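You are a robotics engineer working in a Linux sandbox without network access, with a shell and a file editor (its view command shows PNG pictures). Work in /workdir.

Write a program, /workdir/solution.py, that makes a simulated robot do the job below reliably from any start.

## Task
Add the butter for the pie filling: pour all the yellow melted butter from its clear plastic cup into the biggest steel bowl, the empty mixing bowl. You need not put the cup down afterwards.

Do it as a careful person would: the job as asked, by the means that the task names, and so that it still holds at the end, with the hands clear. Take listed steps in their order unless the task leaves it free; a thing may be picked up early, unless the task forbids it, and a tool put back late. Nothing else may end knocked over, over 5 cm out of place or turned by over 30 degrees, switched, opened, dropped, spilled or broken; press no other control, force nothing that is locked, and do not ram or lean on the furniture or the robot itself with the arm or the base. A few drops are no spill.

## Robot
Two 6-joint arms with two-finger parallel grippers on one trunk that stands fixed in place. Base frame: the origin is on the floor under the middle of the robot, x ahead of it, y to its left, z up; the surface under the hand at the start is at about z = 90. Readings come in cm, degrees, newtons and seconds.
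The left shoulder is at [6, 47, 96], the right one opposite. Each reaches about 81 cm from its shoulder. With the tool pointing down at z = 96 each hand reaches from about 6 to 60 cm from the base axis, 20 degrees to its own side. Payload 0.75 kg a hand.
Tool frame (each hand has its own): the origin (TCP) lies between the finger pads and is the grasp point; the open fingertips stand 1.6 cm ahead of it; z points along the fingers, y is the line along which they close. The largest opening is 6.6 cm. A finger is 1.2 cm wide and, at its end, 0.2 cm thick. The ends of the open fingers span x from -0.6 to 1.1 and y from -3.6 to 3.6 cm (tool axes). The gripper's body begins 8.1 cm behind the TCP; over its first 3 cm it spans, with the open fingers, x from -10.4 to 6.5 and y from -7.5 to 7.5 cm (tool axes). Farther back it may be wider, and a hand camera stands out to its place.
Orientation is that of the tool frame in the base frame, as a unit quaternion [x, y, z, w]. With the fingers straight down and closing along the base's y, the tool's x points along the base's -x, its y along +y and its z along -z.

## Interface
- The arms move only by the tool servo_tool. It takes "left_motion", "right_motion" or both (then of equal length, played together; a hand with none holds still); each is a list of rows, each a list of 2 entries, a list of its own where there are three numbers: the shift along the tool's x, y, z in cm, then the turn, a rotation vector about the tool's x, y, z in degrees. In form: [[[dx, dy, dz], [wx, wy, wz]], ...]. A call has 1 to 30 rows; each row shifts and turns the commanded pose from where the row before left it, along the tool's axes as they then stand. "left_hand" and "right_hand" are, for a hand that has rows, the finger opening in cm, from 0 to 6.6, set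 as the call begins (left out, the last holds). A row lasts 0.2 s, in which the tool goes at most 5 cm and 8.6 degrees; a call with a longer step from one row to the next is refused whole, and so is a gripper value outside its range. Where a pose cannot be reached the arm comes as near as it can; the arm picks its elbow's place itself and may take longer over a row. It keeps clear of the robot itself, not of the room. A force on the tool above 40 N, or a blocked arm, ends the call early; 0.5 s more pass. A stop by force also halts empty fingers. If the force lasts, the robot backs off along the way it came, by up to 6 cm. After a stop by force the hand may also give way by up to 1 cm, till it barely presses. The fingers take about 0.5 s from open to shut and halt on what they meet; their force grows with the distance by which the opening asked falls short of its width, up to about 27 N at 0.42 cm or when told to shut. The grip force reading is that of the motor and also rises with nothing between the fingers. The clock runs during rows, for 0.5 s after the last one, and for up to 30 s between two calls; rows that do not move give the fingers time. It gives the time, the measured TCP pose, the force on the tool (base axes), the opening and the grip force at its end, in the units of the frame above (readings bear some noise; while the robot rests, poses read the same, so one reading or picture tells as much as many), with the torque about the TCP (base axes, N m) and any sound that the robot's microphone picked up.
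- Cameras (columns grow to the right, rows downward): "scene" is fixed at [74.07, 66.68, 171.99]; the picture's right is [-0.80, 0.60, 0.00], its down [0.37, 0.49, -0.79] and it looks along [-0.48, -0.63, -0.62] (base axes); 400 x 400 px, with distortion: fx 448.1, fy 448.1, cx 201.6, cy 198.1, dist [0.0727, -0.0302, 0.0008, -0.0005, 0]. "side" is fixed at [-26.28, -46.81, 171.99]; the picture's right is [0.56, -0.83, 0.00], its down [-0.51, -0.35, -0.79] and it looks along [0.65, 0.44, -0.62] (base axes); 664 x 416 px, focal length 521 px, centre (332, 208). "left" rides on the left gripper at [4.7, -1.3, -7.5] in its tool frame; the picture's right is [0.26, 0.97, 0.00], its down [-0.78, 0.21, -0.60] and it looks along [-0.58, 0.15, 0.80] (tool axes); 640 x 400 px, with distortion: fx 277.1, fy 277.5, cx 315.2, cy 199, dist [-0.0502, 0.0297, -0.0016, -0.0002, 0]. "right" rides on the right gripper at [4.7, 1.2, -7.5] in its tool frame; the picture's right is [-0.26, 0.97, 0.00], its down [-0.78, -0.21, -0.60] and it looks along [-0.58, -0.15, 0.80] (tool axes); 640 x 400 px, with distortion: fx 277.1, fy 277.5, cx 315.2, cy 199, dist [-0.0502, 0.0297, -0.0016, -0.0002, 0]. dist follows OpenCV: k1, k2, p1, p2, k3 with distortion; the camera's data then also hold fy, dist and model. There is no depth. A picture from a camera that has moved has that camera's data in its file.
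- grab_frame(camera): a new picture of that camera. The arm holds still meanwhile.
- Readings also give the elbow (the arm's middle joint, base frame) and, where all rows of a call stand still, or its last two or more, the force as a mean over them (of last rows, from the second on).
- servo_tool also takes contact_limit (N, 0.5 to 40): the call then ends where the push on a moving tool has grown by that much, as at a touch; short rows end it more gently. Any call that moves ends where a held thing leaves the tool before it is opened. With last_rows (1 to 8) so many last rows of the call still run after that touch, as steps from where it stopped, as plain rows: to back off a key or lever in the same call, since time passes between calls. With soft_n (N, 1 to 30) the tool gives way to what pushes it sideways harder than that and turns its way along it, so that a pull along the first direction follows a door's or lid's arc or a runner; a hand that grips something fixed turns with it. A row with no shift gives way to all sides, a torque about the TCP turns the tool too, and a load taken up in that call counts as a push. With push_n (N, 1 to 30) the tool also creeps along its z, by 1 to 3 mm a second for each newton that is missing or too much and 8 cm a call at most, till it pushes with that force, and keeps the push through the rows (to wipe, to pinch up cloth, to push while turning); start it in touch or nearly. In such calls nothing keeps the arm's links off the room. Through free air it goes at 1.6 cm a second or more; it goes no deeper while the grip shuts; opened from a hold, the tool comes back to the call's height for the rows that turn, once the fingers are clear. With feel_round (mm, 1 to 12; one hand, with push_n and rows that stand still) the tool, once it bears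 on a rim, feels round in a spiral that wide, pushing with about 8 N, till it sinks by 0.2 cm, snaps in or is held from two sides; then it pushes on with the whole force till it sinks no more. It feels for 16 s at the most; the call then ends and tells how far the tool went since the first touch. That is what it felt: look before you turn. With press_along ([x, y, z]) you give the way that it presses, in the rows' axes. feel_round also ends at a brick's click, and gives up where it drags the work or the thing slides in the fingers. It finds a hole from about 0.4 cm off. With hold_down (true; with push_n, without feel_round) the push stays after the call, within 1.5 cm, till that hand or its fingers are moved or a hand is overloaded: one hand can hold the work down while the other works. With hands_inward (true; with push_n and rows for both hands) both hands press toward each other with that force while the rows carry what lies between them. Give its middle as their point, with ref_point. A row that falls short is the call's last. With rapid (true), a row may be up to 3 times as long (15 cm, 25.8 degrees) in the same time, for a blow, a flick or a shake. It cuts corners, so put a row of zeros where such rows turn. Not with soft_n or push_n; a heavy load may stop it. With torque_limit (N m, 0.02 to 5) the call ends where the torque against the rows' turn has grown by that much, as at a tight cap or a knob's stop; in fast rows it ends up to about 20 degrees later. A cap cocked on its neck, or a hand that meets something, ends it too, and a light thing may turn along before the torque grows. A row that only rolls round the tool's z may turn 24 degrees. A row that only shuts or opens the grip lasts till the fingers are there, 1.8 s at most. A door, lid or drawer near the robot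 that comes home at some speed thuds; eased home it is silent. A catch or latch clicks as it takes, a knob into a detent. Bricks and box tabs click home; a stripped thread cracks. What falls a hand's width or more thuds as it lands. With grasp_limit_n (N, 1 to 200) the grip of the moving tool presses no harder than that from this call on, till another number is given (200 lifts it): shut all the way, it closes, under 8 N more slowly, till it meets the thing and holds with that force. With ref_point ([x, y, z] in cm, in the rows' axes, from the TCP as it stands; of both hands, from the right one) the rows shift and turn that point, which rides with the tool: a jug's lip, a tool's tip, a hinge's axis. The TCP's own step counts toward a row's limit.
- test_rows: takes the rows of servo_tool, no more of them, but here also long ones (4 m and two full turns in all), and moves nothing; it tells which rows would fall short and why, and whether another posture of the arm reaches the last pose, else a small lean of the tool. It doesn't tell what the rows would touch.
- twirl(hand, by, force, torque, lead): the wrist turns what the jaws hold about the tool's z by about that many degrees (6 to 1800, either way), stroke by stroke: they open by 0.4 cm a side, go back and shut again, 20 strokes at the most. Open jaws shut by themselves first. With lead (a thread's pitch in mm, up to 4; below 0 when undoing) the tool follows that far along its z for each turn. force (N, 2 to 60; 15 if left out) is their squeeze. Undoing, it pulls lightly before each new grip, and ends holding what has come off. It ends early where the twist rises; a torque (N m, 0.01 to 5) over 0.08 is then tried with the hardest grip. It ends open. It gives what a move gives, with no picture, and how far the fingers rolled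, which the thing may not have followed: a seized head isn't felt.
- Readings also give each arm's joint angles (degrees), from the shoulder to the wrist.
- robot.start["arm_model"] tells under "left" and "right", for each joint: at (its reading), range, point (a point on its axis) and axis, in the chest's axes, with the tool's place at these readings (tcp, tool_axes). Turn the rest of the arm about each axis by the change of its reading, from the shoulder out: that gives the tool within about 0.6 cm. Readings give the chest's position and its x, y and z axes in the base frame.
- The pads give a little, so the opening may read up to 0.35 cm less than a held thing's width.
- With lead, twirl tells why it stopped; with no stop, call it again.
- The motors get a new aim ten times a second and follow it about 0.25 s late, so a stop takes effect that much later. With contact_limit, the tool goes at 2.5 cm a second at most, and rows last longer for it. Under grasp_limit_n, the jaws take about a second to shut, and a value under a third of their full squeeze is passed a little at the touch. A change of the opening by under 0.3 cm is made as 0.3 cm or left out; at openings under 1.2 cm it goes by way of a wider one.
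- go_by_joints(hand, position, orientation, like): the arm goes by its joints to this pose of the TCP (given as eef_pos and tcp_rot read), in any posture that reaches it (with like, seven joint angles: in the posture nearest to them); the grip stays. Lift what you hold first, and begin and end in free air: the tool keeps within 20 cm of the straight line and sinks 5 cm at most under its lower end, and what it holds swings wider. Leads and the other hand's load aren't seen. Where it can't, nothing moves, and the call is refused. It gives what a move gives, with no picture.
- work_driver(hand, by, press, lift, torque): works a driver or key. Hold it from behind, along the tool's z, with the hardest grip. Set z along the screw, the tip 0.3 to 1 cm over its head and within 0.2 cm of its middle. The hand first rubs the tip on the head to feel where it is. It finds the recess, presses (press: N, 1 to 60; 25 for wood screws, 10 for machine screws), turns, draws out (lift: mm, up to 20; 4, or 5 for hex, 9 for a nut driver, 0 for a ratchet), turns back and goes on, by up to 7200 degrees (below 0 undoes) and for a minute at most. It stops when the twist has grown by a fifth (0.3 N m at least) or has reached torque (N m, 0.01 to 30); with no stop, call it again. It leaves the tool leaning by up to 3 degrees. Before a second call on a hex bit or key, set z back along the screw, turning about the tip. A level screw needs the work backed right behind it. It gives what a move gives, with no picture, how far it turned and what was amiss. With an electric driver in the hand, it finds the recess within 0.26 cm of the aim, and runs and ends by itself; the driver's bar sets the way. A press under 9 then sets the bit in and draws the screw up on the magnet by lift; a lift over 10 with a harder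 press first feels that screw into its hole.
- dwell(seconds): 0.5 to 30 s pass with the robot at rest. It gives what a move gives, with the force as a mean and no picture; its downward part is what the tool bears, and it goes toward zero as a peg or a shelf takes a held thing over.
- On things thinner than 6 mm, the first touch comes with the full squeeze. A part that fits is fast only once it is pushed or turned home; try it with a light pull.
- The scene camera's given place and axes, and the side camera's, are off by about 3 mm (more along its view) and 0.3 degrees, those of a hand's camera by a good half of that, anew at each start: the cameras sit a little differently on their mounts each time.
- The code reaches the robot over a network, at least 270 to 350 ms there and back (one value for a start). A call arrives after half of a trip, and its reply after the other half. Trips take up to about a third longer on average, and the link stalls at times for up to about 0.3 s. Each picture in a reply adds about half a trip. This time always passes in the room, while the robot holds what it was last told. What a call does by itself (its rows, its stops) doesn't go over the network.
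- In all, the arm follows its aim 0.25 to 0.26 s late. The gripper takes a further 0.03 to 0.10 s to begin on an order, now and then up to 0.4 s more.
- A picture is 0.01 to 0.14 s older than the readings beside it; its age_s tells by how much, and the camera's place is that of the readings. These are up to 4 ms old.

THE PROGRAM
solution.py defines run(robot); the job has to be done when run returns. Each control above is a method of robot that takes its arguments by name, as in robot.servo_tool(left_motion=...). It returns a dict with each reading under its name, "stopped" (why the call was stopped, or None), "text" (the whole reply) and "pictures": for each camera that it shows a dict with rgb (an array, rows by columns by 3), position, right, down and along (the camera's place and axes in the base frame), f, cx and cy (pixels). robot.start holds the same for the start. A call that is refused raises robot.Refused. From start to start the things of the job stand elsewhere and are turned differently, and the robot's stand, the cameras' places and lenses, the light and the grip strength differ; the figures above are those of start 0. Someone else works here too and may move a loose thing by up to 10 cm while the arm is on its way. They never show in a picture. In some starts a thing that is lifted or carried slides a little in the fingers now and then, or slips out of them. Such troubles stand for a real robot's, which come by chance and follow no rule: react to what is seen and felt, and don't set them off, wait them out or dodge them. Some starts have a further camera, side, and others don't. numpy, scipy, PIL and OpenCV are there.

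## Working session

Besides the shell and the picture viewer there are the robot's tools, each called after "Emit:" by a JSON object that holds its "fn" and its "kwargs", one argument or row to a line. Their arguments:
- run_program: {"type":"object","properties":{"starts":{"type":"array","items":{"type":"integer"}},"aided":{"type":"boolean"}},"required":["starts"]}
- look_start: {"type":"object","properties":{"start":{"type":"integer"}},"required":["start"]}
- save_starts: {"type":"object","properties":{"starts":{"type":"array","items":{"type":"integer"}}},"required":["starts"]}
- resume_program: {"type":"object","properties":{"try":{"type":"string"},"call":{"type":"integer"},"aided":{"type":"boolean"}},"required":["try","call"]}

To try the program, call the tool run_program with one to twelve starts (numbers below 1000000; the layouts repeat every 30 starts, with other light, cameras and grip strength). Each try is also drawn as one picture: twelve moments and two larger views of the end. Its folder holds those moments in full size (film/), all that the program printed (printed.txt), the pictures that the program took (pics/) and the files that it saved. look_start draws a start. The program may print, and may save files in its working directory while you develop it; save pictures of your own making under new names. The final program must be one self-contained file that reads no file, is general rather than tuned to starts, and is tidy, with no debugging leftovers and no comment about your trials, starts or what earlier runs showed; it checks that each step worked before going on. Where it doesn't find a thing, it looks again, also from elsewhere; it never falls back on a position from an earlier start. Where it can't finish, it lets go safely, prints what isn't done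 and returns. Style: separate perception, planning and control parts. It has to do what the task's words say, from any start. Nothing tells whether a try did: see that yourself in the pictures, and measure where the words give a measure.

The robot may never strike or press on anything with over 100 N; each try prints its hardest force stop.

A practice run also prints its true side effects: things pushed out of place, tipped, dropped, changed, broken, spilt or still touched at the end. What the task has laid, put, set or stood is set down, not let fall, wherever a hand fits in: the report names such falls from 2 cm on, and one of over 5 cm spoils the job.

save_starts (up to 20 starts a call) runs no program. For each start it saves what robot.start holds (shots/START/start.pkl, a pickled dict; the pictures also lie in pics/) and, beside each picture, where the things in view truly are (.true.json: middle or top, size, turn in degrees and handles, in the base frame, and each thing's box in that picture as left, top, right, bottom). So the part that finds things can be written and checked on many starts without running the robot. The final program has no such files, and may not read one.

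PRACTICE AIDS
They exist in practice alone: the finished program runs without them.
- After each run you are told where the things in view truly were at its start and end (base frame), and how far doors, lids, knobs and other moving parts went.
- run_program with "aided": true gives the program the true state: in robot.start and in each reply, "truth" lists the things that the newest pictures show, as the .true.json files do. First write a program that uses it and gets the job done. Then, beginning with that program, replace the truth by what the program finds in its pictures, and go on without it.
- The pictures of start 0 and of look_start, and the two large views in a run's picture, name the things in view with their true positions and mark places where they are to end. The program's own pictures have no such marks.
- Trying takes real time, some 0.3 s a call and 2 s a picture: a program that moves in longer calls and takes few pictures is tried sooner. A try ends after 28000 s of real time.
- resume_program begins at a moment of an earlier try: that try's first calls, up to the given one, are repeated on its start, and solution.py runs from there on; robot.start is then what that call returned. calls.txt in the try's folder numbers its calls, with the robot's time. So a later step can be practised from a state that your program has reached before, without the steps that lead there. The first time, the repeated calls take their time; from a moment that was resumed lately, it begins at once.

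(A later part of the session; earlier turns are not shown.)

View /workdir/pics/cup_scene.png

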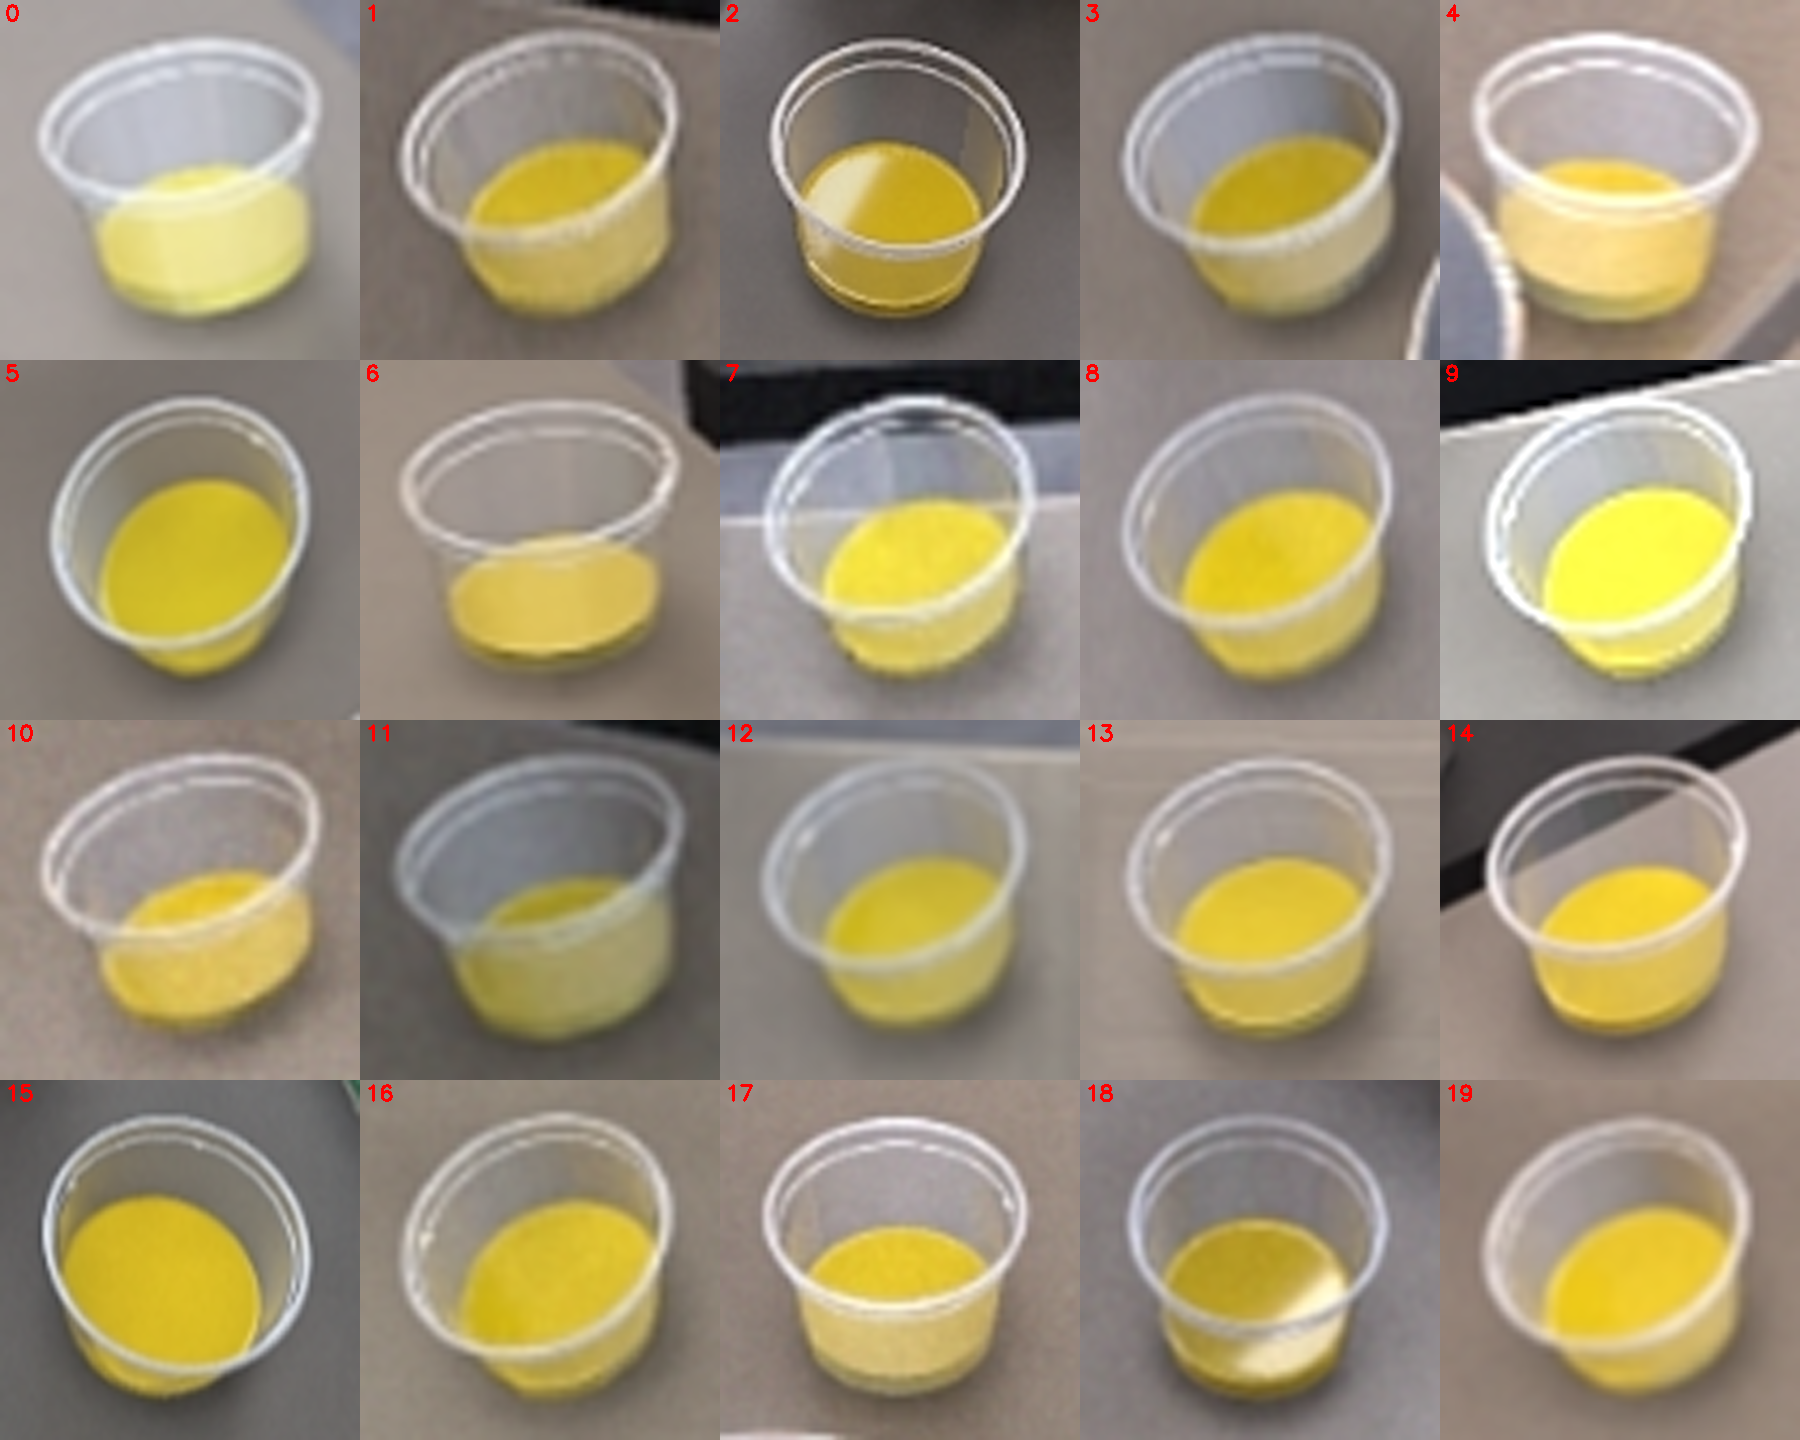

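View /workdir/pics/all_side.png

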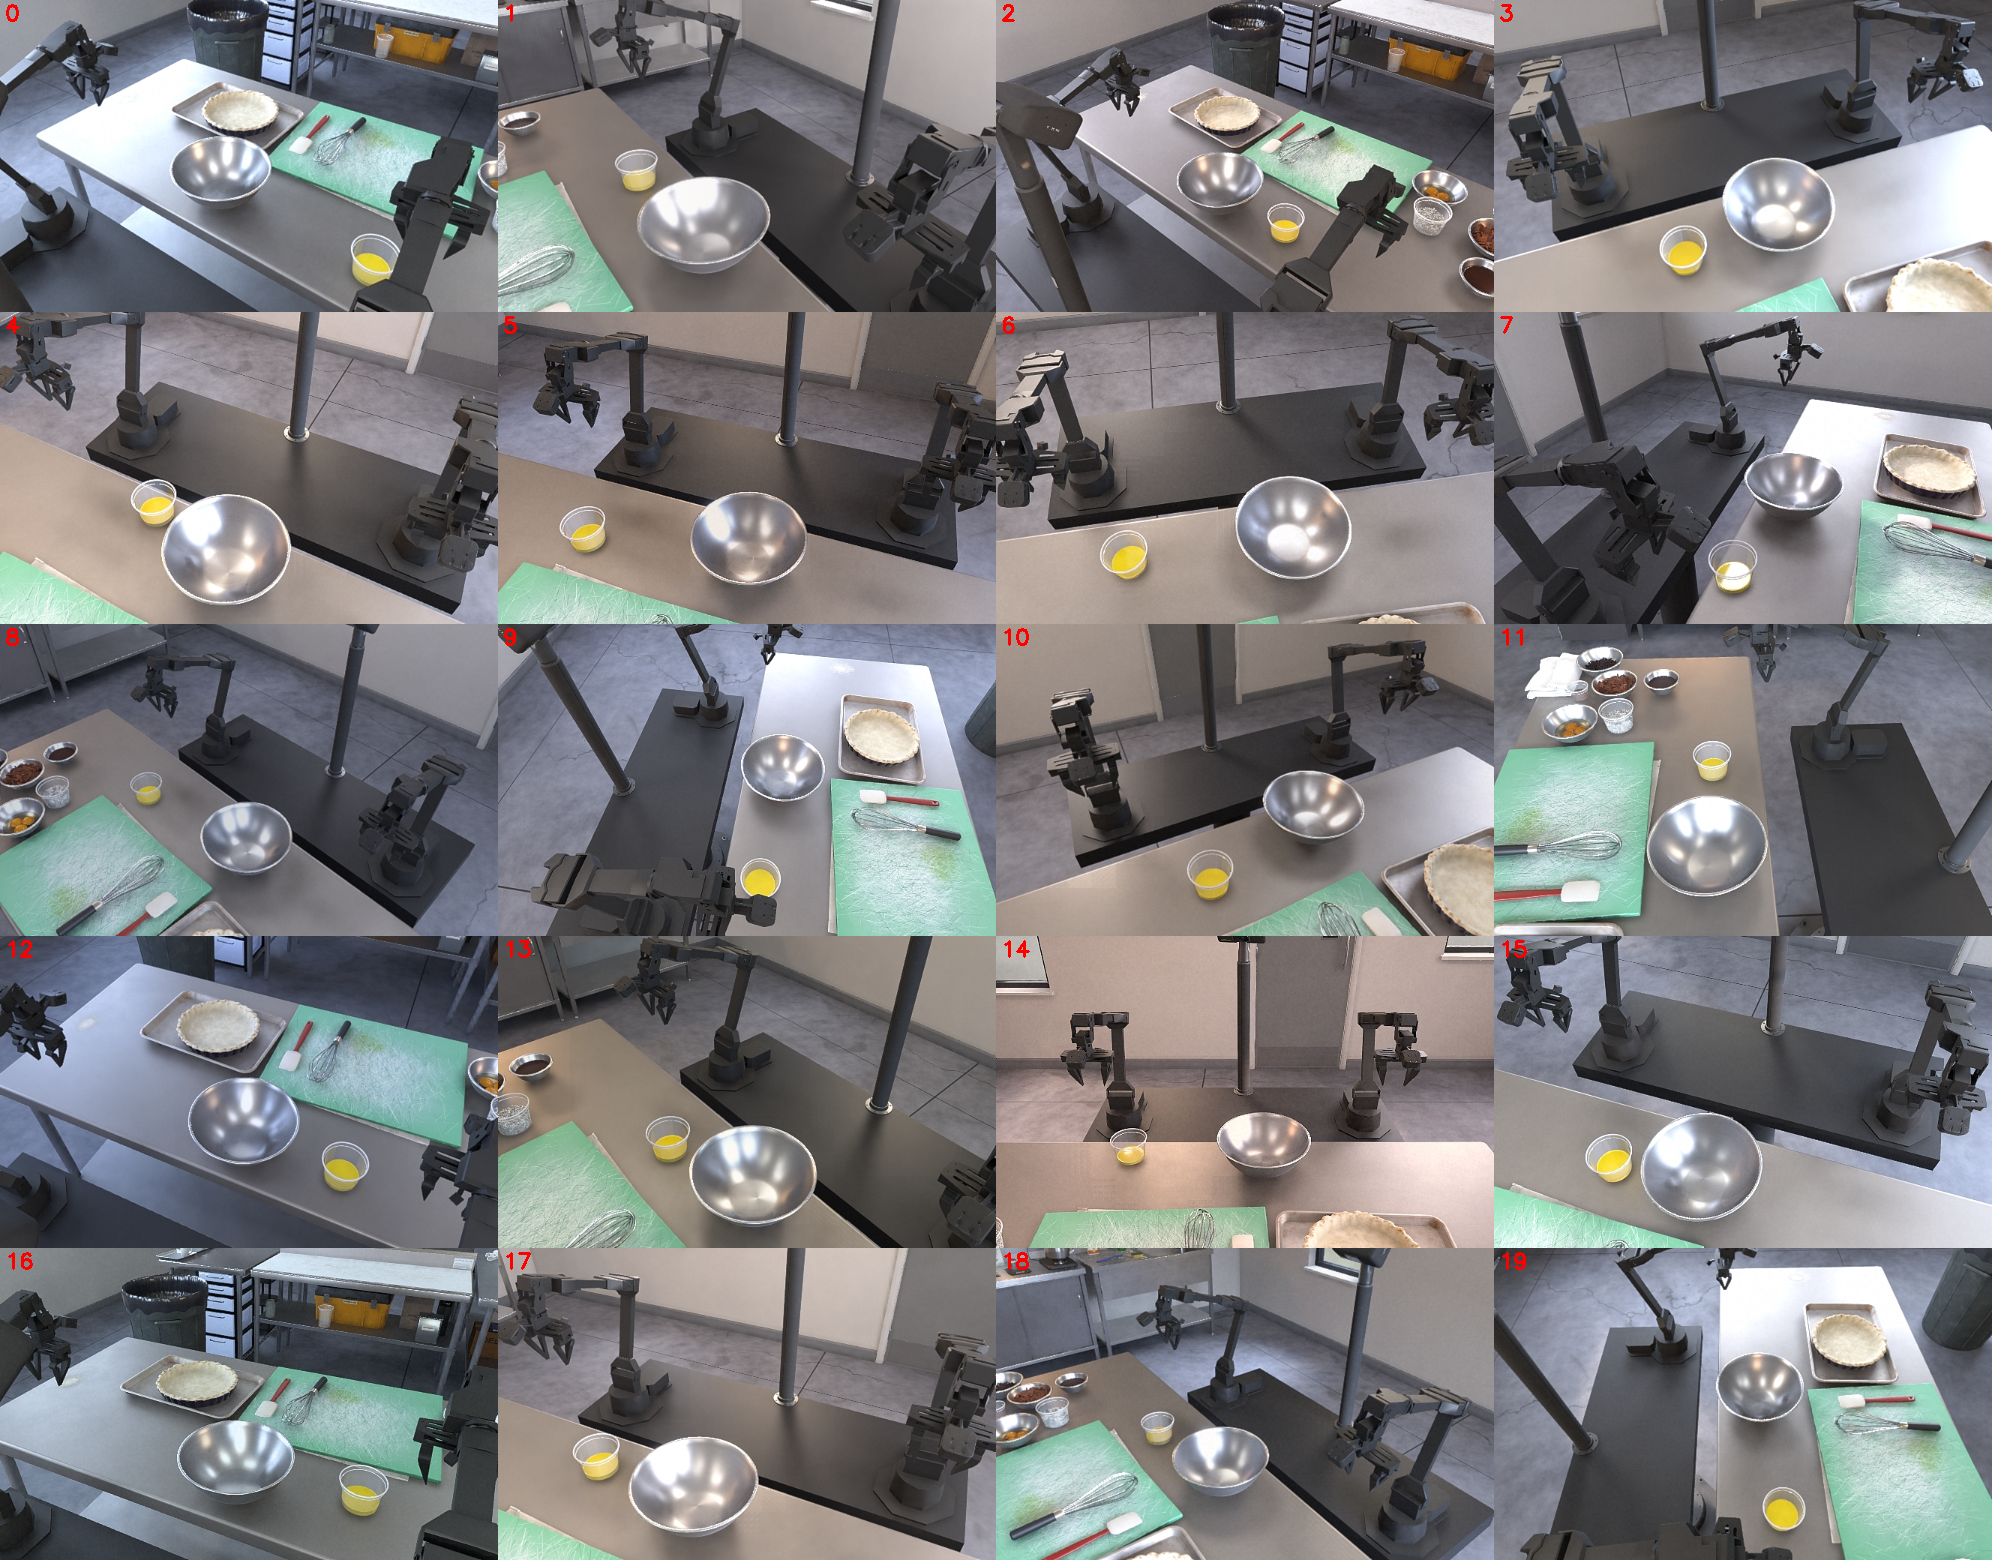

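```bash
cd /workdir; mkdir -p dev; cat > dev/kin.py <<'E'
import numpy as np, pickle
from scipy.spatial.transform import Rotation as Rot
UP=np.array([0,0,1.])
def rot(axis,deg): 
    axis=np.asarray(axis,float); return Rot.from_rotvec(axis/np.linalg.norm(axis)*np.radians(deg)).as_matrix()
class Kin:
    def __init__(s,start,hand):
        m=start['arm_model'][hand]; o=np.array(start['chest position']); 
        s.use=[i for i,a in enumerate(m['axis']) if np.linalg.norm(a)>.5]
        s.axis=np.array(m['axis'])[s.use]; s.axis/=np.linalg.norm(s.axis,axis=1)[:,None]
        s.pt=np.array(m['point'])[s.use]+o; s.q0=np.array(m['at'])[s.use]; s.rng=np.array(m['range'])[s.use]
        s.p0=np.array(m['tcp'])+o; s.R0=Rot.from_matrix(np.array(m['tool_axes']).T).as_matrix()
    def fk(s,q):
        R=np.eye(3); t=np.zeros(3); A=[];P=[]
        for a,p,d in zip(s.axis,s.pt,q-s.q0):
            A.append(R@a);P.append(R@p+t)
            r=rot(a,d); t=t+R@(p-r@p); R=R@r
        return R@s.R0,R@s.p0+t,np.array(A),np.array(P)
    def ik(s,R,p,q):
        q=q.copy()
        for i in range(60):
            Rc,pc,A,P=s.fk(q)
            e=np.r_[p-pc,20*Rot.from_matrix(R@Rc.T).as_rotvec()]
            if np.linalg.norm(e)<.02: break
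            J=np.vstack([np.cross(A,pc-P).T,20*A.T])
            d=np.degrees(np.linalg.solve(J.T@J+1.0*np.eye(6),J.T@e))
            d*=min(1,15/np.abs(d).max())
            q=np.clip(q+d,s.rng[:,0],s.rng[:,1])
        return q,np.linalg.norm(e)
def hand_R(heading,alpha,lean=0):
    # fingers lean alpha from straight down toward heading
    R=np.diag([-1.,1,-1])
    return rot(UP,heading)@rot([1,0,0],lean)@rot([0,1,0],-alpha)@R
if __name__=='__main__':
    np.set_printoptions(precision=1,suppress=True,linewidth=200)
    st=pickle.load(open('shots/0/start.pkl','rb')); k=Kin(st,'right'); sh=np.array([6,-47.])
    for cup in ([34.9,-37.2],[51,-24],[33,-18],[28,-42]):
      for al in (30,45):
        cup=np.array(cup); h=np.degrees(np.arctan2(*(cup-sh)[::-1]))-8
        R=hand_R(h,al); p=np.r_[cup,96.]-5*R[:,1]
        print(cup,al,k.ik(R,p,k.q0))
    for bowl in ([40.8,11.2],[38.8,-1.1],[48,15]):
      for al,lipdeg,dl in ((45,60,-30),(45,60,30),(35,60,30),(35,60,-30)):
        print('bowl',bowl,al,lipdeg,dl)
        bowl=np.array(bowl); az=np.degrees(np.arctan2(*(bowl-sh)[::-1]))
        R0=hand_R(0,al); l=rot(UP,lipdeg)@[1,0,0]; ax=np.cross(UP,l)
        lip=R0.T@(np.array([0,5.,1.6])+5.3*l)
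        q=k.q0
        for th in (0,30,45,60,75,90,105,120):
            R=rot(ax,th)@R0; hd=np.degrees(np.arctan2(R[1,2],R[0,2]))
            R=rot(UP,az+dl*min(1,th/90)-hd)@R
            p=np.r_[bowl,110 if th<45 else 106]-R@lip
            q,e=k.ik(R,p,q)
            box=np.array([[x,y,z] for x in(-10.4,6.5) for y in(-7.5,7.5) for z in(-8.1,-11.1)])@R.T+p
            print('  ',th,q,round(e,1),'tcp',p,'elev',round(np.degrees(np.arcsin(R[2,2]))),'low',box[:,2].min().round(1),'wrist z',(p-20*R[:,2])[2].round(1))
E
python3 dev/kin.py
```

```text
[ 34.9 -37.2] 30 (array([  8.6, -24.5, 139. ,   1.8,  35.5,  -3.4]), np.float64(0.0028097325084632694))
[ 34.9 -37.2] 45 (array([  8.1, -30.2, 149.8,   6.8,  15.7,  -8.4]), np.float64(0.010054770440872654))
[ 51 -24] 30 (array([22. , 12.2, 98.9, -2.3, 39.1,  4.3]), np.float64(0.003634399076937961))
[ 51 -24] 45 (array([ 22.3,   7.7, 111.9,  -8.4,  15.7,  10.3]), np.float64(0.006561660972870565))
[ 33 -18] 30 (array([ 40. ,  -6.8, 122.9,  -0.9,  34. ,   1.5]), np.float64(0.007463078432313429))
[ 33 -18] 45 (array([ 40.2, -11.1, 134.4,  -3.7,  11.8,   4.4]), np.float64(0.010328568038719984))
[ 28 -42] 30 (array([ -3.7, -43.2, 149.9,   6.1,  43.8, -11.9]), np.float64(0.003200672869299268))
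[ 28 -42] 45 (array([ -7.8, -52.6, 159.7,  18.1,  29.9, -24.8]), np.float64(0.005018970638172197))
bowl [40.8, 11.2] 45 60 -30
   0 [ 48.5  36.2  42.5   9.   57.1 -12.5] 0.0 tcp [ 47.7   4.  108.4] elev -45 low 109.5 wrist z 122.5
   30 [ 51.9  46.3  17.   -1.7  75.1 -42.3] 5.1 tcp [ 49.6   7.8 113.4] elev -52 low 113.7 wrist z 129.2
   45 [ 55.   48.6  17.   -7.1  70.1 -57.7] 4.8 tcp [ 49.1  10.3 111.7] elev -49 low 111.5 wrist z 126.7
   60 [ 58.9  48.2  17.  -15.1  65.5 -67.7] 4.2 tcp [ 47.4  12.  113.5] elev -41 low 113.0 wrist z 126.7
   75 [ 63.3  48.6  17.  -27.   60.7 -71.5] 2.6 tcp [ 45.3  12.8 114.9] elev -32 low 111.2 wrist z 125.4
   90 [ 68.1  49.2  19.1 -44.2  56.3 -68.5] 0.7 tcp [ 42.9  13.3 115.6] elev -21 low 108.3 wrist z 122.7
   105 [ 71.6  41.4  40.3 -68.6  45.8 -53.2] 0.0 tcp [ 40.3  13.8 115.7] elev -9 low 105.3 wrist z 118.9
   120 [ 74.4  39.   53.7 -96.5  45.6 -34.9] 0.0 tcp [ 37.8  14.2 115.1] elev 3 low 102.1 wrist z 114.2
bowl [40.8 11.2] 45 60 30
   0 [ 48.5  36.2  42.5   9.   57.1 -12.5] 0.0 tcp [ 47.7   4.  108.4] elev -45 low 109.5 wrist z 122.5
   30 [ 49.4  47.8  17.   11.2  73.4 -62.4] 7.6 tcp [ 50.3  11.  113.4] elev -52 low 113.7 wrist z 129.2
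   45 [ 51.6  50.2  17.   14.   68.6 -88.5] 7.5 tcp [ 48.4  14.6 111.7] elev -49 low 111.5 wrist z 126.7
   60 [  53.    49.5   17.    19.2   64.5 -110.9] 6.3 tcp [ 45.4  16.1 113.5] elev -41 low 113.0 wrist z 126.7
   75 [  53.    49.1   17.    28.4   60.3 -131.8] 3.4 tcp [ 42.4  15.7 114.9] elev -32 low 111.2 wrist z 125.4
   90 [  51.5   47.7   21.1   43.7   55.7 -155.7] 0.0 tcp [ 40.   14.1 115.6] elev -21 low 108.3 wrist z 122.7
   105 [  50.9   31.4   57.7   74.3   39.3 -175. ] 8.5 tcp [ 38.3  12.  115.7] elev -9 low 105.3 wrist z 118.9
   120 [  50.7   26.3   75.1  107.5   40.6 -175. ] 23.4 tcp [ 36.7  10.1 115.1] elev 3 low 102.1 wrist z 114.2
bowl [40.8 11.2] 35 60 30
   0 [49.  52.7  7.8  5.7 84.3 -8.9] 1.1 tcp [ 47.7   4.  108.4] elev -55 low 111.3 wrist z 124.8
   30 [ 51.4  52.7   7.8   8.1  79.9 -70.8] 10.2 tcp [ 50.1  13.2 113.4] elev -59 low 115.2 wrist z 130.5
   45 [ 53.7  54.9   7.8  11.3  73.1 -96.9] 8.7 tcp [ 47.3  16.4 111.7] elev -51 low 112.7 wrist z 127.3
   60 [  54.5   54.1    7.8   17.5   67.5 -116.8] 6.2 tcp [ 44.2  17.  113.5] elev -41 low 112.5 wrist z 126.7
   75 [  53.6   53.9    7.8   28.1   62.3 -135.3] 2.7 tcp [ 41.5  15.9 114.9] elev -29 low 110.0 wrist z 124.7
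   90 [  51.3   70.     2.    37.   100.2 -121.5] 32.0 tcp [ 39.5  13.9 115.6] elev -17 low 107.2 wrist z 121.4
   105 [  50.4   70.     2.    44.9  116.7 -103.9] 42.5 tcp [ 38.2  11.7 115.7] elev -4 low 104.3 wrist z 117.0
   120 [ 50.2  70.    2.   50.  125.4 -90.9] 50.7 tcp [ 36.9   9.6 115.1] elev 9 low 101.1 wrist z 111.9
bowl [40.8 11.2] 35 60 -30
   0 [49.  52.7  7.8  5.7 84.3 -8.9] 1.1 tcp [ 47.7   4.  108.4] elev -55 low 111.3 wrist z 124.8
   30 [ 52.7  51.5   7.8  -1.7  81.9 -53. ] 8.2 tcp [ 50.2   9.9 113.4] elev -59 low 115.2 wrist z 130.5
   45 [ 56.1  53.8   7.8  -6.9  74.6 -69. ] 6.7 tcp [ 49.   12.5 111.7] elev -51 low 112.7 wrist z 127.3
   60 [ 59.9  53.4   7.8 -15.1  68.4 -76.9] 4.9 tcp [ 47.1  13.5 113.5] elev -41 low 112.5 wrist z 126.7
   75 [ 64.2  53.8   7.8 -27.9  62.4 -78. ] 2.5 tcp [ 44.9  13.7 114.9] elev -29 low 110.0 wrist z 124.7
   90 [ 68.9  55.6   8.  -46.5  57.8 -72.7] 0.0 tcp [ 42.5  13.6 115.6] elev -17 low 107.2 wrist z 121.4
   105 [  72.3   70.     2.   -45.4  102.9 -130.2] 36.6 tcp [ 39.9  13.7 115.7] elev -4 low 104.3 wrist z 117.0
   120 [  74.5   70.     2.   -49.8  112.8 -161.8] 46.3 tcp [ 37.4  13.8 115.1] elev 9 low 101.1 wrist z 111.9
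bowl [38.8, -1.1] 45 60 -30
   0 [ 40.8   9.6  84.3  14.2  42.8 -20.3] 0.0 tcp [ 45.1  -8.8 108.4] elev -45 low 109.5 wrist z 122.5
   30 [ 45.5  24.1  50.   -0.7  68.1 -43.7] 0.0 tcp [ 47.3  -5.2 113.4] elev -52 low 113.7 wrist z 129.2
   45 [ 49.4  24.6  54.1  -7.6  60.6 -56.6] 0.0 tcp [ 47.   -2.7 111.7] elev -49 low 111.5 wrist z 126.7
   60 [ 54.2  22.2  57.8 -18.3  54.4 -62.2] 0.0 tcp [ 45.5  -0.9 113.5] elev -41 low 113.0 wrist z 126.7
   75 [ 59.8  18.2  66.6 -36.2  46.9 -57.1] 0.0 tcp [ 43.4   0.1 114.9] elev -32 low 111.2 wrist z 125.4
   90 [ 65.8  16.   74.9 -61.1  44.9 -42.9] 0.0 tcp [ 41.    0.8 115.6] elev -21 low 108.3 wrist z 122.7
   105 [ 70.2  14.6  84.4 -86.   45.2 -28.5] 0.0 tcp [ 38.5   1.6 115.7] elev -9 low 105.3 wrist z 118.9
   120 [  73.8   16.    91.6 -107.7   52.7  -16.8] 0.0 tcp [ 36.    2.1 115.1] elev 3 low 102.1 wrist z 114.2
bowl [38.8 -1.1] 45 60 30
   0 [ 40.8   9.6  84.3  14.2  42.8 -20.3] 0.0 tcp [ 45.1  -8.8 108.4] elev -45 low 109.5 wrist z 122.5
   30 [ 42.5  38.2  25.6  13.4  80.7 -64.7] 0.0 tcp [ 48.2  -2.1 113.4] elev -52 low 113.7 wrist z 129.2
   45 [ 45.2  37.6  31.8  16.5  72.5 -91.6] 0.0 tcp [ 46.7   1.6 111.7] elev -49 low 111.5 wrist z 126.7
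   60 [  46.8   30.5   44.3   23.2   62.  -116.9] 0.0 tcp [ 43.8   3.4 113.5] elev -41 low 113.0 wrist z 126.7
   75 [  46.6   21.    62.3   37.4   49.5 -145.9] 0.0 tcp [ 40.8   3.2 114.9] elev -32 low 111.2 wrist z 125.4
   90 [  44.8   13.8   78.2   61.1   42.9 -175. ] 2.3 tcp [ 38.2   1.8 115.6] elev -21 low 108.3 wrist z 122.7
   105 [  43.9    7.9   93.4   89.    39.8 -175. ] 15.3 tcp [ 36.3  -0.  115.7] elev -9 low 105.3 wrist z 118.9
   120 [  43.4    5.6  105.8  115.6   46.6 -175. ] 27.6 tcp [ 34.6  -1.9 115.1] elev 3 low 102.1 wrist z 114.2
bowl [38.8 -1.1] 35 60 30
   0 [ 41.7  14.8  72.7   8.6  58.5 -15.1] 0.0 tcp [ 45.1  -8.8 108.4] elev -55 low 111.3 wrist z 124.8
   30 [ 45.   41.   21.2   9.7  85.7 -73.1] 2.4 tcp [ 48.2   0.2 113.4] elev -59 low 115.2 wrist z 130.5
   45 [ 47.8  50.7   5.9  13.2  86.4 -97.3] 0.5 tcp [ 45.7   3.6 111.7] elev -51 low 112.7 wrist z 127.3
   60 [  48.5   70.     2.    22.9  122.3 -100.7] 32.1 tcp [ 42.6   4.4 113.5] elev -41 low 112.5 wrist z 126.7
   75 [ 49.   70.    2.   33.3 126.  -95.9] 37.0 tcp [ 39.9   3.5 114.9] elev -29 low 110.0 wrist z 124.7
   90 [ 49.9  70.    2.   41.4 126.  -82.4] 43.0 tcp [ 37.8   1.7 115.6] elev -17 low 107.2 wrist z 121.4
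   105 [ 58.5  70.    2.   24.6 126.  -69.1] 50.7 tcp [ 36.2  -0.4 115.7] elev -4 low 104.3 wrist z 117.0
   120 [  61.5   70.     2.   -19.7  126.  -157.6] 48.9 tcp [ 34.8  -2.4 115.1] elev 9 low 101.1 wrist z 111.9
bowl [38.8 -1.1] 35 60 -30
   0 [ 41.7  14.8  72.7   8.6  58.5 -15.1] 0.0 tcp [ 45.1  -8.8 108.4] elev -55 low 111.3 wrist z 124.8
   30 [ 46.6  42.9  14.3  -1.1  90.8 -54.3] 0.3 tcp [ 48.1  -3.1 113.4] elev -59 low 115.2 wrist z 130.5
   45 [ 50.8  33.   38.8  -7.5  70.3 -67.9] 0.0 tcp [ 47.1  -0.5 111.7] elev -51 low 112.7 wrist z 127.3
   60 [ 55.5  25.   53.4 -19.   56.2 -70.1] 0.0 tcp [ 45.3   0.6 113.5] elev -41 low 112.5 wrist z 126.7
   75 [ 61.   18.6  67.4 -40.2  45.  -58.9] 0.0 tcp [ 43.1   1.  114.9] elev -29 low 110.0 wrist z 124.7
   90 [ 66.8  15.8  77.8 -69.5  43.6 -38. ] 0.0 tcp [ 40.7   1.2 115.6] elev -17 low 107.2 wrist z 121.4
   105 [ 70.9  14.6  88.  -96.8  46.8 -19.3] 0.0 tcp [ 38.1   1.5 115.7] elev -4 low 104.3 wrist z 117.0
   120 [  73.9   16.8   94.9 -117.3   57.6   -7.4] 0.0 tcp [ 35.6   1.7 115.1] elev 9 low 101.1 wrist z 111.9
bowl [48, 15] 45 60 -30
   0 [46.5 57.2  6.4  6.6 69.4 -8.6] 3.5 tcp [ 54.5   7.4 108.4] elev -45 low 109.5 wrist z 122.5
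   30 [ 49.4  54.6   6.4  -1.9  73.3 -41.5] 10.2 tcp [ 56.6  11.1 113.4] elev -52 low 113.7 wrist z 129.2
   45 [ 52.2  56.9   6.4  -6.6  68.5 -57.9] 10.0 tcp [ 56.2  13.6 111.7] elev -49 low 111.5 wrist z 126.7
   60 [ 55.5  56.6   6.4 -13.3  63.7 -69.4] 9.5 tcp [ 54.7  15.4 113.5] elev -41 low 113.0 wrist z 126.7
   75 [ 59.3  57.    6.4 -23.1  58.2 -75.3] 8.0 tcp [ 52.5  16.4 114.9] elev -32 low 111.2 wrist z 125.4
   90 [ 63.4  58.5   6.4 -37.5  53.2 -75.6] 6.4 tcp [ 50.2  17.  115.6] elev -21 low 108.3 wrist z 122.7
   105 [ 66.5  60.9   6.4 -52.3  46.8 -74.6] 4.1 tcp [ 47.6  17.6 115.7] elev -9 low 105.3 wrist z 118.9
   120 [ 69.1  64.7   6.  -72.6  42.6 -67.3] 2.3 tcp [ 45.2  18.2 115.1] elev 3 low 102.1 wrist z 114.2
bowl [48 15] 45 60 30
   0 [46.5 57.2  6.4  6.6 69.4 -8.6] 3.5 tcp [ 54.5   7.4 108.4] elev -45 low 109.5 wrist z 122.5
   30 [ 47.2  56.    6.4   9.8  71.5 -59.5] 12.7 tcp [ 57.4  14.3 113.4] elev -52 low 113.7 wrist z 129.2
   45 [ 49.2  58.2   6.4  12.1  66.8 -85.7] 12.8 tcp [ 55.8  17.9 111.7] elev -49 low 111.5 wrist z 126.7
   60 [  50.5   57.7    6.4   16.4   62.5 -107.7] 11.7 tcp [ 52.9  19.6 113.5] elev -41 low 113.0 wrist z 126.7
   75 [  50.6   57.5    6.4   24.1   57.8 -127.5] 8.9 tcp [ 49.9  19.4 114.9] elev -32 low 111.2 wrist z 125.4
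   90 [  49.5   58.1    6.4   36.8   53.5 -148.1] 5.5 tcp [ 47.4  17.9 115.6] elev -21 low 108.3 wrist z 122.7
   105 [  48.8   61.9    2.    49.4   48.9 -165.7] 1.4 tcp [ 45.5  16.  115.7] elev -9 low 105.3 wrist z 118.9
   120 [  48.3   70.     2.    40.3  105.9 -118. ] 41.1 tcp [ 43.8  14.1 115.1] elev 3 low 102.1 wrist z 114.2
bowl [48 15] 35 60 30
   0 [46.9 58.6  2.   4.8 80.  -7.7] 6.1 tcp [ 54.5   7.4 108.4] elev -55 low 111.3 wrist z 124.8
   30 [ 48.7  58.3   2.    7.9  77.5 -67.2] 15.6 tcp [ 57.4  16.5 113.4] elev -59 low 115.2 wrist z 130.5
   45 [ 51.   60.4   2.   10.3  70.6 -94.9] 14.2 tcp [ 54.8  19.8 111.7] elev -51 low 112.7 wrist z 127.3
   60 [  51.8   59.9    2.    15.6   64.4 -114.9] 11.6 tcp [ 51.7  20.6 113.5] elev -41 low 112.5 wrist z 126.7
   75 [  51.2   59.9    2.    24.8   57.9 -132.4] 8.1 tcp [ 49.   19.6 114.9] elev -29 low 110.0 wrist z 124.7
   90 [  49.5   61.     2.    39.9   52.2 -152. ] 4.4 tcp [ 46.9  17.8 115.6] elev -17 low 107.2 wrist z 121.4
   105 [  48.5   59.    10.5   60.8   43.5 -175. ] 1.2 tcp [ 45.4  15.6 115.7] elev -4 low 104.3 wrist z 117.0
   120 [  47.9   70.     2.    42.1  111.6 -107. ] 46.1 tcp [ 44.   13.6 115.1] elev 9 low 101.1 wrist z 111.9
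bowl [48 15] 35 60 -30
   0 [46.9 58.6  2.   4.8 80.  -7.7] 6.1 tcp [ 54.5   7.4 108.4] elev -55 low 111.3 wrist z 124.8
   30 [ 50.   57.2   2.   -1.5  79.2 -51. ] 13.4 tcp [ 57.3  13.2 113.4] elev -59 low 115.2 wrist z 130.5
   45 [ 53.1  59.4   2.   -6.4  71.9 -68.6] 12.1 tcp [ 56.3  15.8 111.7] elev -51 low 112.7 wrist z 127.3
   60 [ 56.4  59.2   2.  -13.7  65.1 -77.9] 10.3 tcp [ 54.4  16.9 113.5] elev -41 low 112.5 wrist z 126.7
   75 [ 60.2  59.8   2.  -24.6  58.  -80.8] 7.9 tcp [ 52.2  17.2 114.9] elev -29 low 110.0 wrist z 124.7
   90 [ 64.1  61.6   2.  -40.9  51.7 -77.5] 5.6 tcp [ 49.8  17.3 115.6] elev -17 low 107.2 wrist z 121.4
   105 [ 66.9  64.5   2.  -58.6  44.8 -71.8] 3.1 tcp [ 47.2  17.6 115.7] elev -4 low 104.3 wrist z 117.0
   120 [ 69.2  65.2   8.7 -86.   41.  -54.5] 1.5 tcp [ 44.8  17.8 115.1] elev 9 low 101.1 wrist z 111.9
```

```bash
cd /workdir; cat > solution.py <<'E'
import numpy as np, pickle
from scipy.spatial.transform import Rotation as Rot
np.set_printoptions(precision=2,suppress=True,linewidth=200)
UP=np.array([0,0,1.])
def rot(axis,deg):
    axis=np.asarray(axis,float); return Rot.from_rotvec(axis/np.linalg.norm(axis)*np.radians(deg)).as_matrix()
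def hand_R(heading,alpha,lean=0):
    return rot(UP,heading)@rot([1,0,0],lean)@rot([0,1,0],-alpha)@np.diag([-1.,1,-1])
LOG=[]
class Arm:
    def __init__(s,robot):
        s.r=robot; s.last=robot.start; s.R,s.p=s.pose()
    def pose(s):
        return Rot.from_quat(s.last['right_tcp_rot']).as_matrix(),np.array(s.last['right_eef_pos'])
    def play(s,poses,tag='',**kw):
        for i in range(0,len(poses),30):
            rows=[]
            for R,p in poses[i:i+30]:
                rows.append([(s.R.T@(p-s.p)).tolist(),Rot.from_matrix(s.R.T@R).as_rotvec(degrees=True).tolist()]); s.R,s.p=R,p
            s.last=s.r.servo_tool(right_motion=rows,**kw)
            R,p=s.pose(); l=s.last
            print(tag,'t',l['t'],'cmd',s.p,'err',p-s.p,Rot.from_matrix(R@s.R.T).as_rotvec(degrees=True),'w',l['right_grip_width'],l['right_gripper_force'],'F',l['right_contact_force'],l['right_joint angles'],l['stopped'],list(l.get('pictures',{})))
    def go(s,R,p,v=12,w=30,tag='',**kw):
        rv=Rot.from_matrix(R@s.R.T).as_rotvec()
        n=int(np.ceil(max(np.linalg.norm(p-s.p)/v,np.degrees(np.linalg.norm(rv))/w,.3)*1.57/.2))
        u=(1-np.cos(np.pi*np.arange(1,n+1)/n))/2
        s.play([(Rot.from_rotvec(rv*k).as_matrix()@s.R,s.p+(p-s.p)*k) for k in u],tag,**kw)
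    def snap(s,tag,cams=('right','scene','side')):
        for c in cams:
            o=s.r.grab_frame(camera=c); LOG.append((tag,c,o,s.last))
            for t in o.get('truth',[]): 
                if c=='scene': print('    ',tag,t)
        pickle.dump(LOG,open('log.pkl','wb'))
def run(robot):
    T={t['name']:t for t in robot.start['truth']}
    cup=np.array(T['butter cup']['centre'][:2]); bowl=np.array(T['mixing bowl']['centre'][:2]); sh=np.array([6,-47.])
    a=Arm(robot); al=45
    h=np.degrees(np.arctan2(*(cup-sh)[::-1]))-8
    R=hand_R(h,al); p=np.r_[cup,96.]-5.0*R[:,1]
    a.go(R,p-10*R[:,2]+3*UP,tag='pre')
    print(a.last['text']); print(a.last.keys())
    a.play([(a.R,a.p)]*2,'zero')
    a.snap('pre')
    a.go(R,p-5*R[:,2],v=5,tag='pre2',right_hand=5.0); a.snap('pre2',('right',))
    e=a.pose()[1]-a.p
    a.go(R,p-e,v=4,tag='in'); a.snap('in')
    a.play([(a.R,a.p)]*6,'shut',right_hand=0.); a.snap('shut')
    a.go(R,a.p+3*UP,v=4,tag='lift'); a.snap('lift')
    a.go(R,p+15*UP,v=6,tag='lift2'); a.snap('lift2')
    az=np.degrees(np.arctan2(*(bowl-sh)[::-1]))
    lip=hand_R(0,al).T@np.array([0,10.3,1.6])
    def pour(th):
        R=rot(UP,az+12)@rot([-1,0,0],th)@hand_R(0,al)
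        z=np.interp(th,[0,30,50,90,120],[112.5,110,108,106.5,109])
        return R,np.r_[bowl-2*(bowl-sh)/np.linalg.norm(bowl-sh),z]-R@lip
    R0,p0=pour(0)
    a.go(R0,p0,v=8,w=20,tag='carry'); a.snap('carry')
    t0=0
    for t1 in (35,50,65,80,95,120):
        a.play([pour(t) for t in np.linspace(t0,t1,13)[1:]],f'pour{t1}'); a.snap(f'pour{t1}'); t0=t1
    print(robot.dwell(seconds=3)['text']); a.snap('drained')
    a.play([pour(t) for t in np.linspace(120,0,31)[1:]],'back'); a.snap('back')
    a.go(R,p+15*UP,v=8,w=20,tag='home'); a.snap('home')
E
```

```text
(no output)
```

Emit:
{"fn": "run_program", "kwargs": {
  "starts": [0],
  "aided": true
}}

```text
start 0: the program ran to its end; ended at 97 s after 65 calls; force stops 0; side effects: none; picture: runs/002_start0/film.png
truly, at the start (base frame, cm): butter cup middle [38.8, -38.5, 93.8], turned -102.0 degrees; mixing bowl middle [40.8, 8.9, 95.5], turned 179.0 degrees
truly, at the end (base frame, cm): butter cup middle [39.1, -39.0, 107.5], turned -85.0 degrees; mixing bowl middle [41.2, 8.8, 95.5], turned 175.0 degrees; sugar cup middle [74.0, -65.2, 93.8], turned -90.0 degrees

right_tcp_rot: [-0.541, 0.188, -0.548, 0.61]
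right_contact_force: [0.0, 0.8, 4.7]
right_mean force: [0.82, 0.83, 4.52]
right_moment: [-0.16, 0.21, 0.15]
right_grip_width: 0.44
right_gripper_force: 27.3
right_joint angles: [73.5, 28.0, 0.0, 78.3, -128.1, 57.0, 13.6]
right_elbow: [11.5, -28.51, 119.69]
chest position: [-0.02, -0.01, 96.0]
chest axes: [[1.0, 0.0, 0.0], [0.0, 1.0, 0.0], [0.0, 0.0, 1.0]]
     drained {'name': 'butter cup', 'centre': [39.2, 8.9, 116.3], 'size': [11.0, 10.7, 7.6], 'yaw': 162.0, 'tilt': 127, 'foot_top_z': [108.9, 123.8]}
     drained {'name': 'mixing bowl', 'centre': [40.8, 8.9, 95.5], 'size': [28.1, 28.1, 10.9], 'yaw': 179.0, 'tilt': 0, 'foot_top_z': [90.0, 100.9]}
back t 82.5 cmd [ 49.43   3.7  110.9 ] err [-0.22 -0.53 -1.33] [-1.72  0.61 -0.43] w 0.44 27.2 F [-7.8, -7.1, -2.5] [44.2, 49.4, 0.0, 14.6, 17.6, 76.4, -23.4] None []
     back {'name': 'butter cup', 'centre': [44.9, 5.5, 105.5], 'size': [11.0, 10.7, 7.6], 'yaw': -22.0, 'tilt': 13, 'foot_top_z': [100.1, 110.9]}
     back {'name': 'mixing bowl', 'centre': [40.8, 8.9, 95.5], 'size': [28.1, 28.1, 10.9], 'yaw': 179.0, 'tilt': 0, 'foot_top_z': [90.0, 100.9]}
     back {'name': 'rubber spatula', 'centre': [82.8, -0.1, 92.0], 'size': [27.1, 5.4, 1.1], 'yaw': -179.0, 'tilt': 0, 'foot_top_z': [91.4, 92.5]}
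     back {'name': 'pastry shell', 'centre': [78.3, 28.7, 92.7], 'size': [29.0, 29.0, 3.7], 'yaw': -90.0, 'tilt': 0, 'foot_top_z': [90.9, 94.6]}
     back {'name': 'tart dish', 'centre': [78.3, 28.7, 92.2], 'size': [28.9, 28.9, 3.5], 'yaw': -90.0, 'tilt': 0, 'foot_top_z': [90.4, 93.9]}
     back {'name': 'sheet pan', 'centre': [78.3, 30.5, 91.3], 'size': [45.4, 32.2, 2.6], 'yaw': -93.0, 'tilt': 0, 'foot_top_z': [90.0, 92.6]}
home t 91.2 cmd [ 42.47 -28.91 110.97] err [-0.43 -0.26 -0.89] [-0.74  1.23 -0.31] w 0.42 26.6 F [10.3, 6.2, 4.6] [26.6, -17.8, 0.0, 111.3, -0.9, 43.0, 1.1] None []
home t 95.7 cmd [ 39.37 -43.47 111.  ] err [-0.68 -0.38 -0.46] [ 0.02  0.91 -0.42] w 0.42 27.0 F [9.0, 2.5, 5.3] [5.0, -32.4, 0.0, 121.7, 1.0, 46.7, -1.4] None []
     home {'name': 'butter cup', 'centre': [39.1, -39.0, 107.5], 'size': [11.0, 10.7, 7.6], 'yaw': -85.0, 'tilt': 17, 'foot_top_z': [101.8, 113.2]}
     home {'name': 'mixing bowl', 'centre': [41.2, 8.8, 95.5], 'size': [28.1, 28.1, 10.9], 'yaw': 175.0, 'tilt': 0, 'foot_top_z': [90.0, 100.9]}
     home {'name': 'sugar cup', 'centre': [74.0, -65.2, 93.8], 'size': [11.0, 10.7, 7.6], 'yaw': -90.0, 'tilt': 0, 'foot_top_z': [90.0, 97.6]}
```

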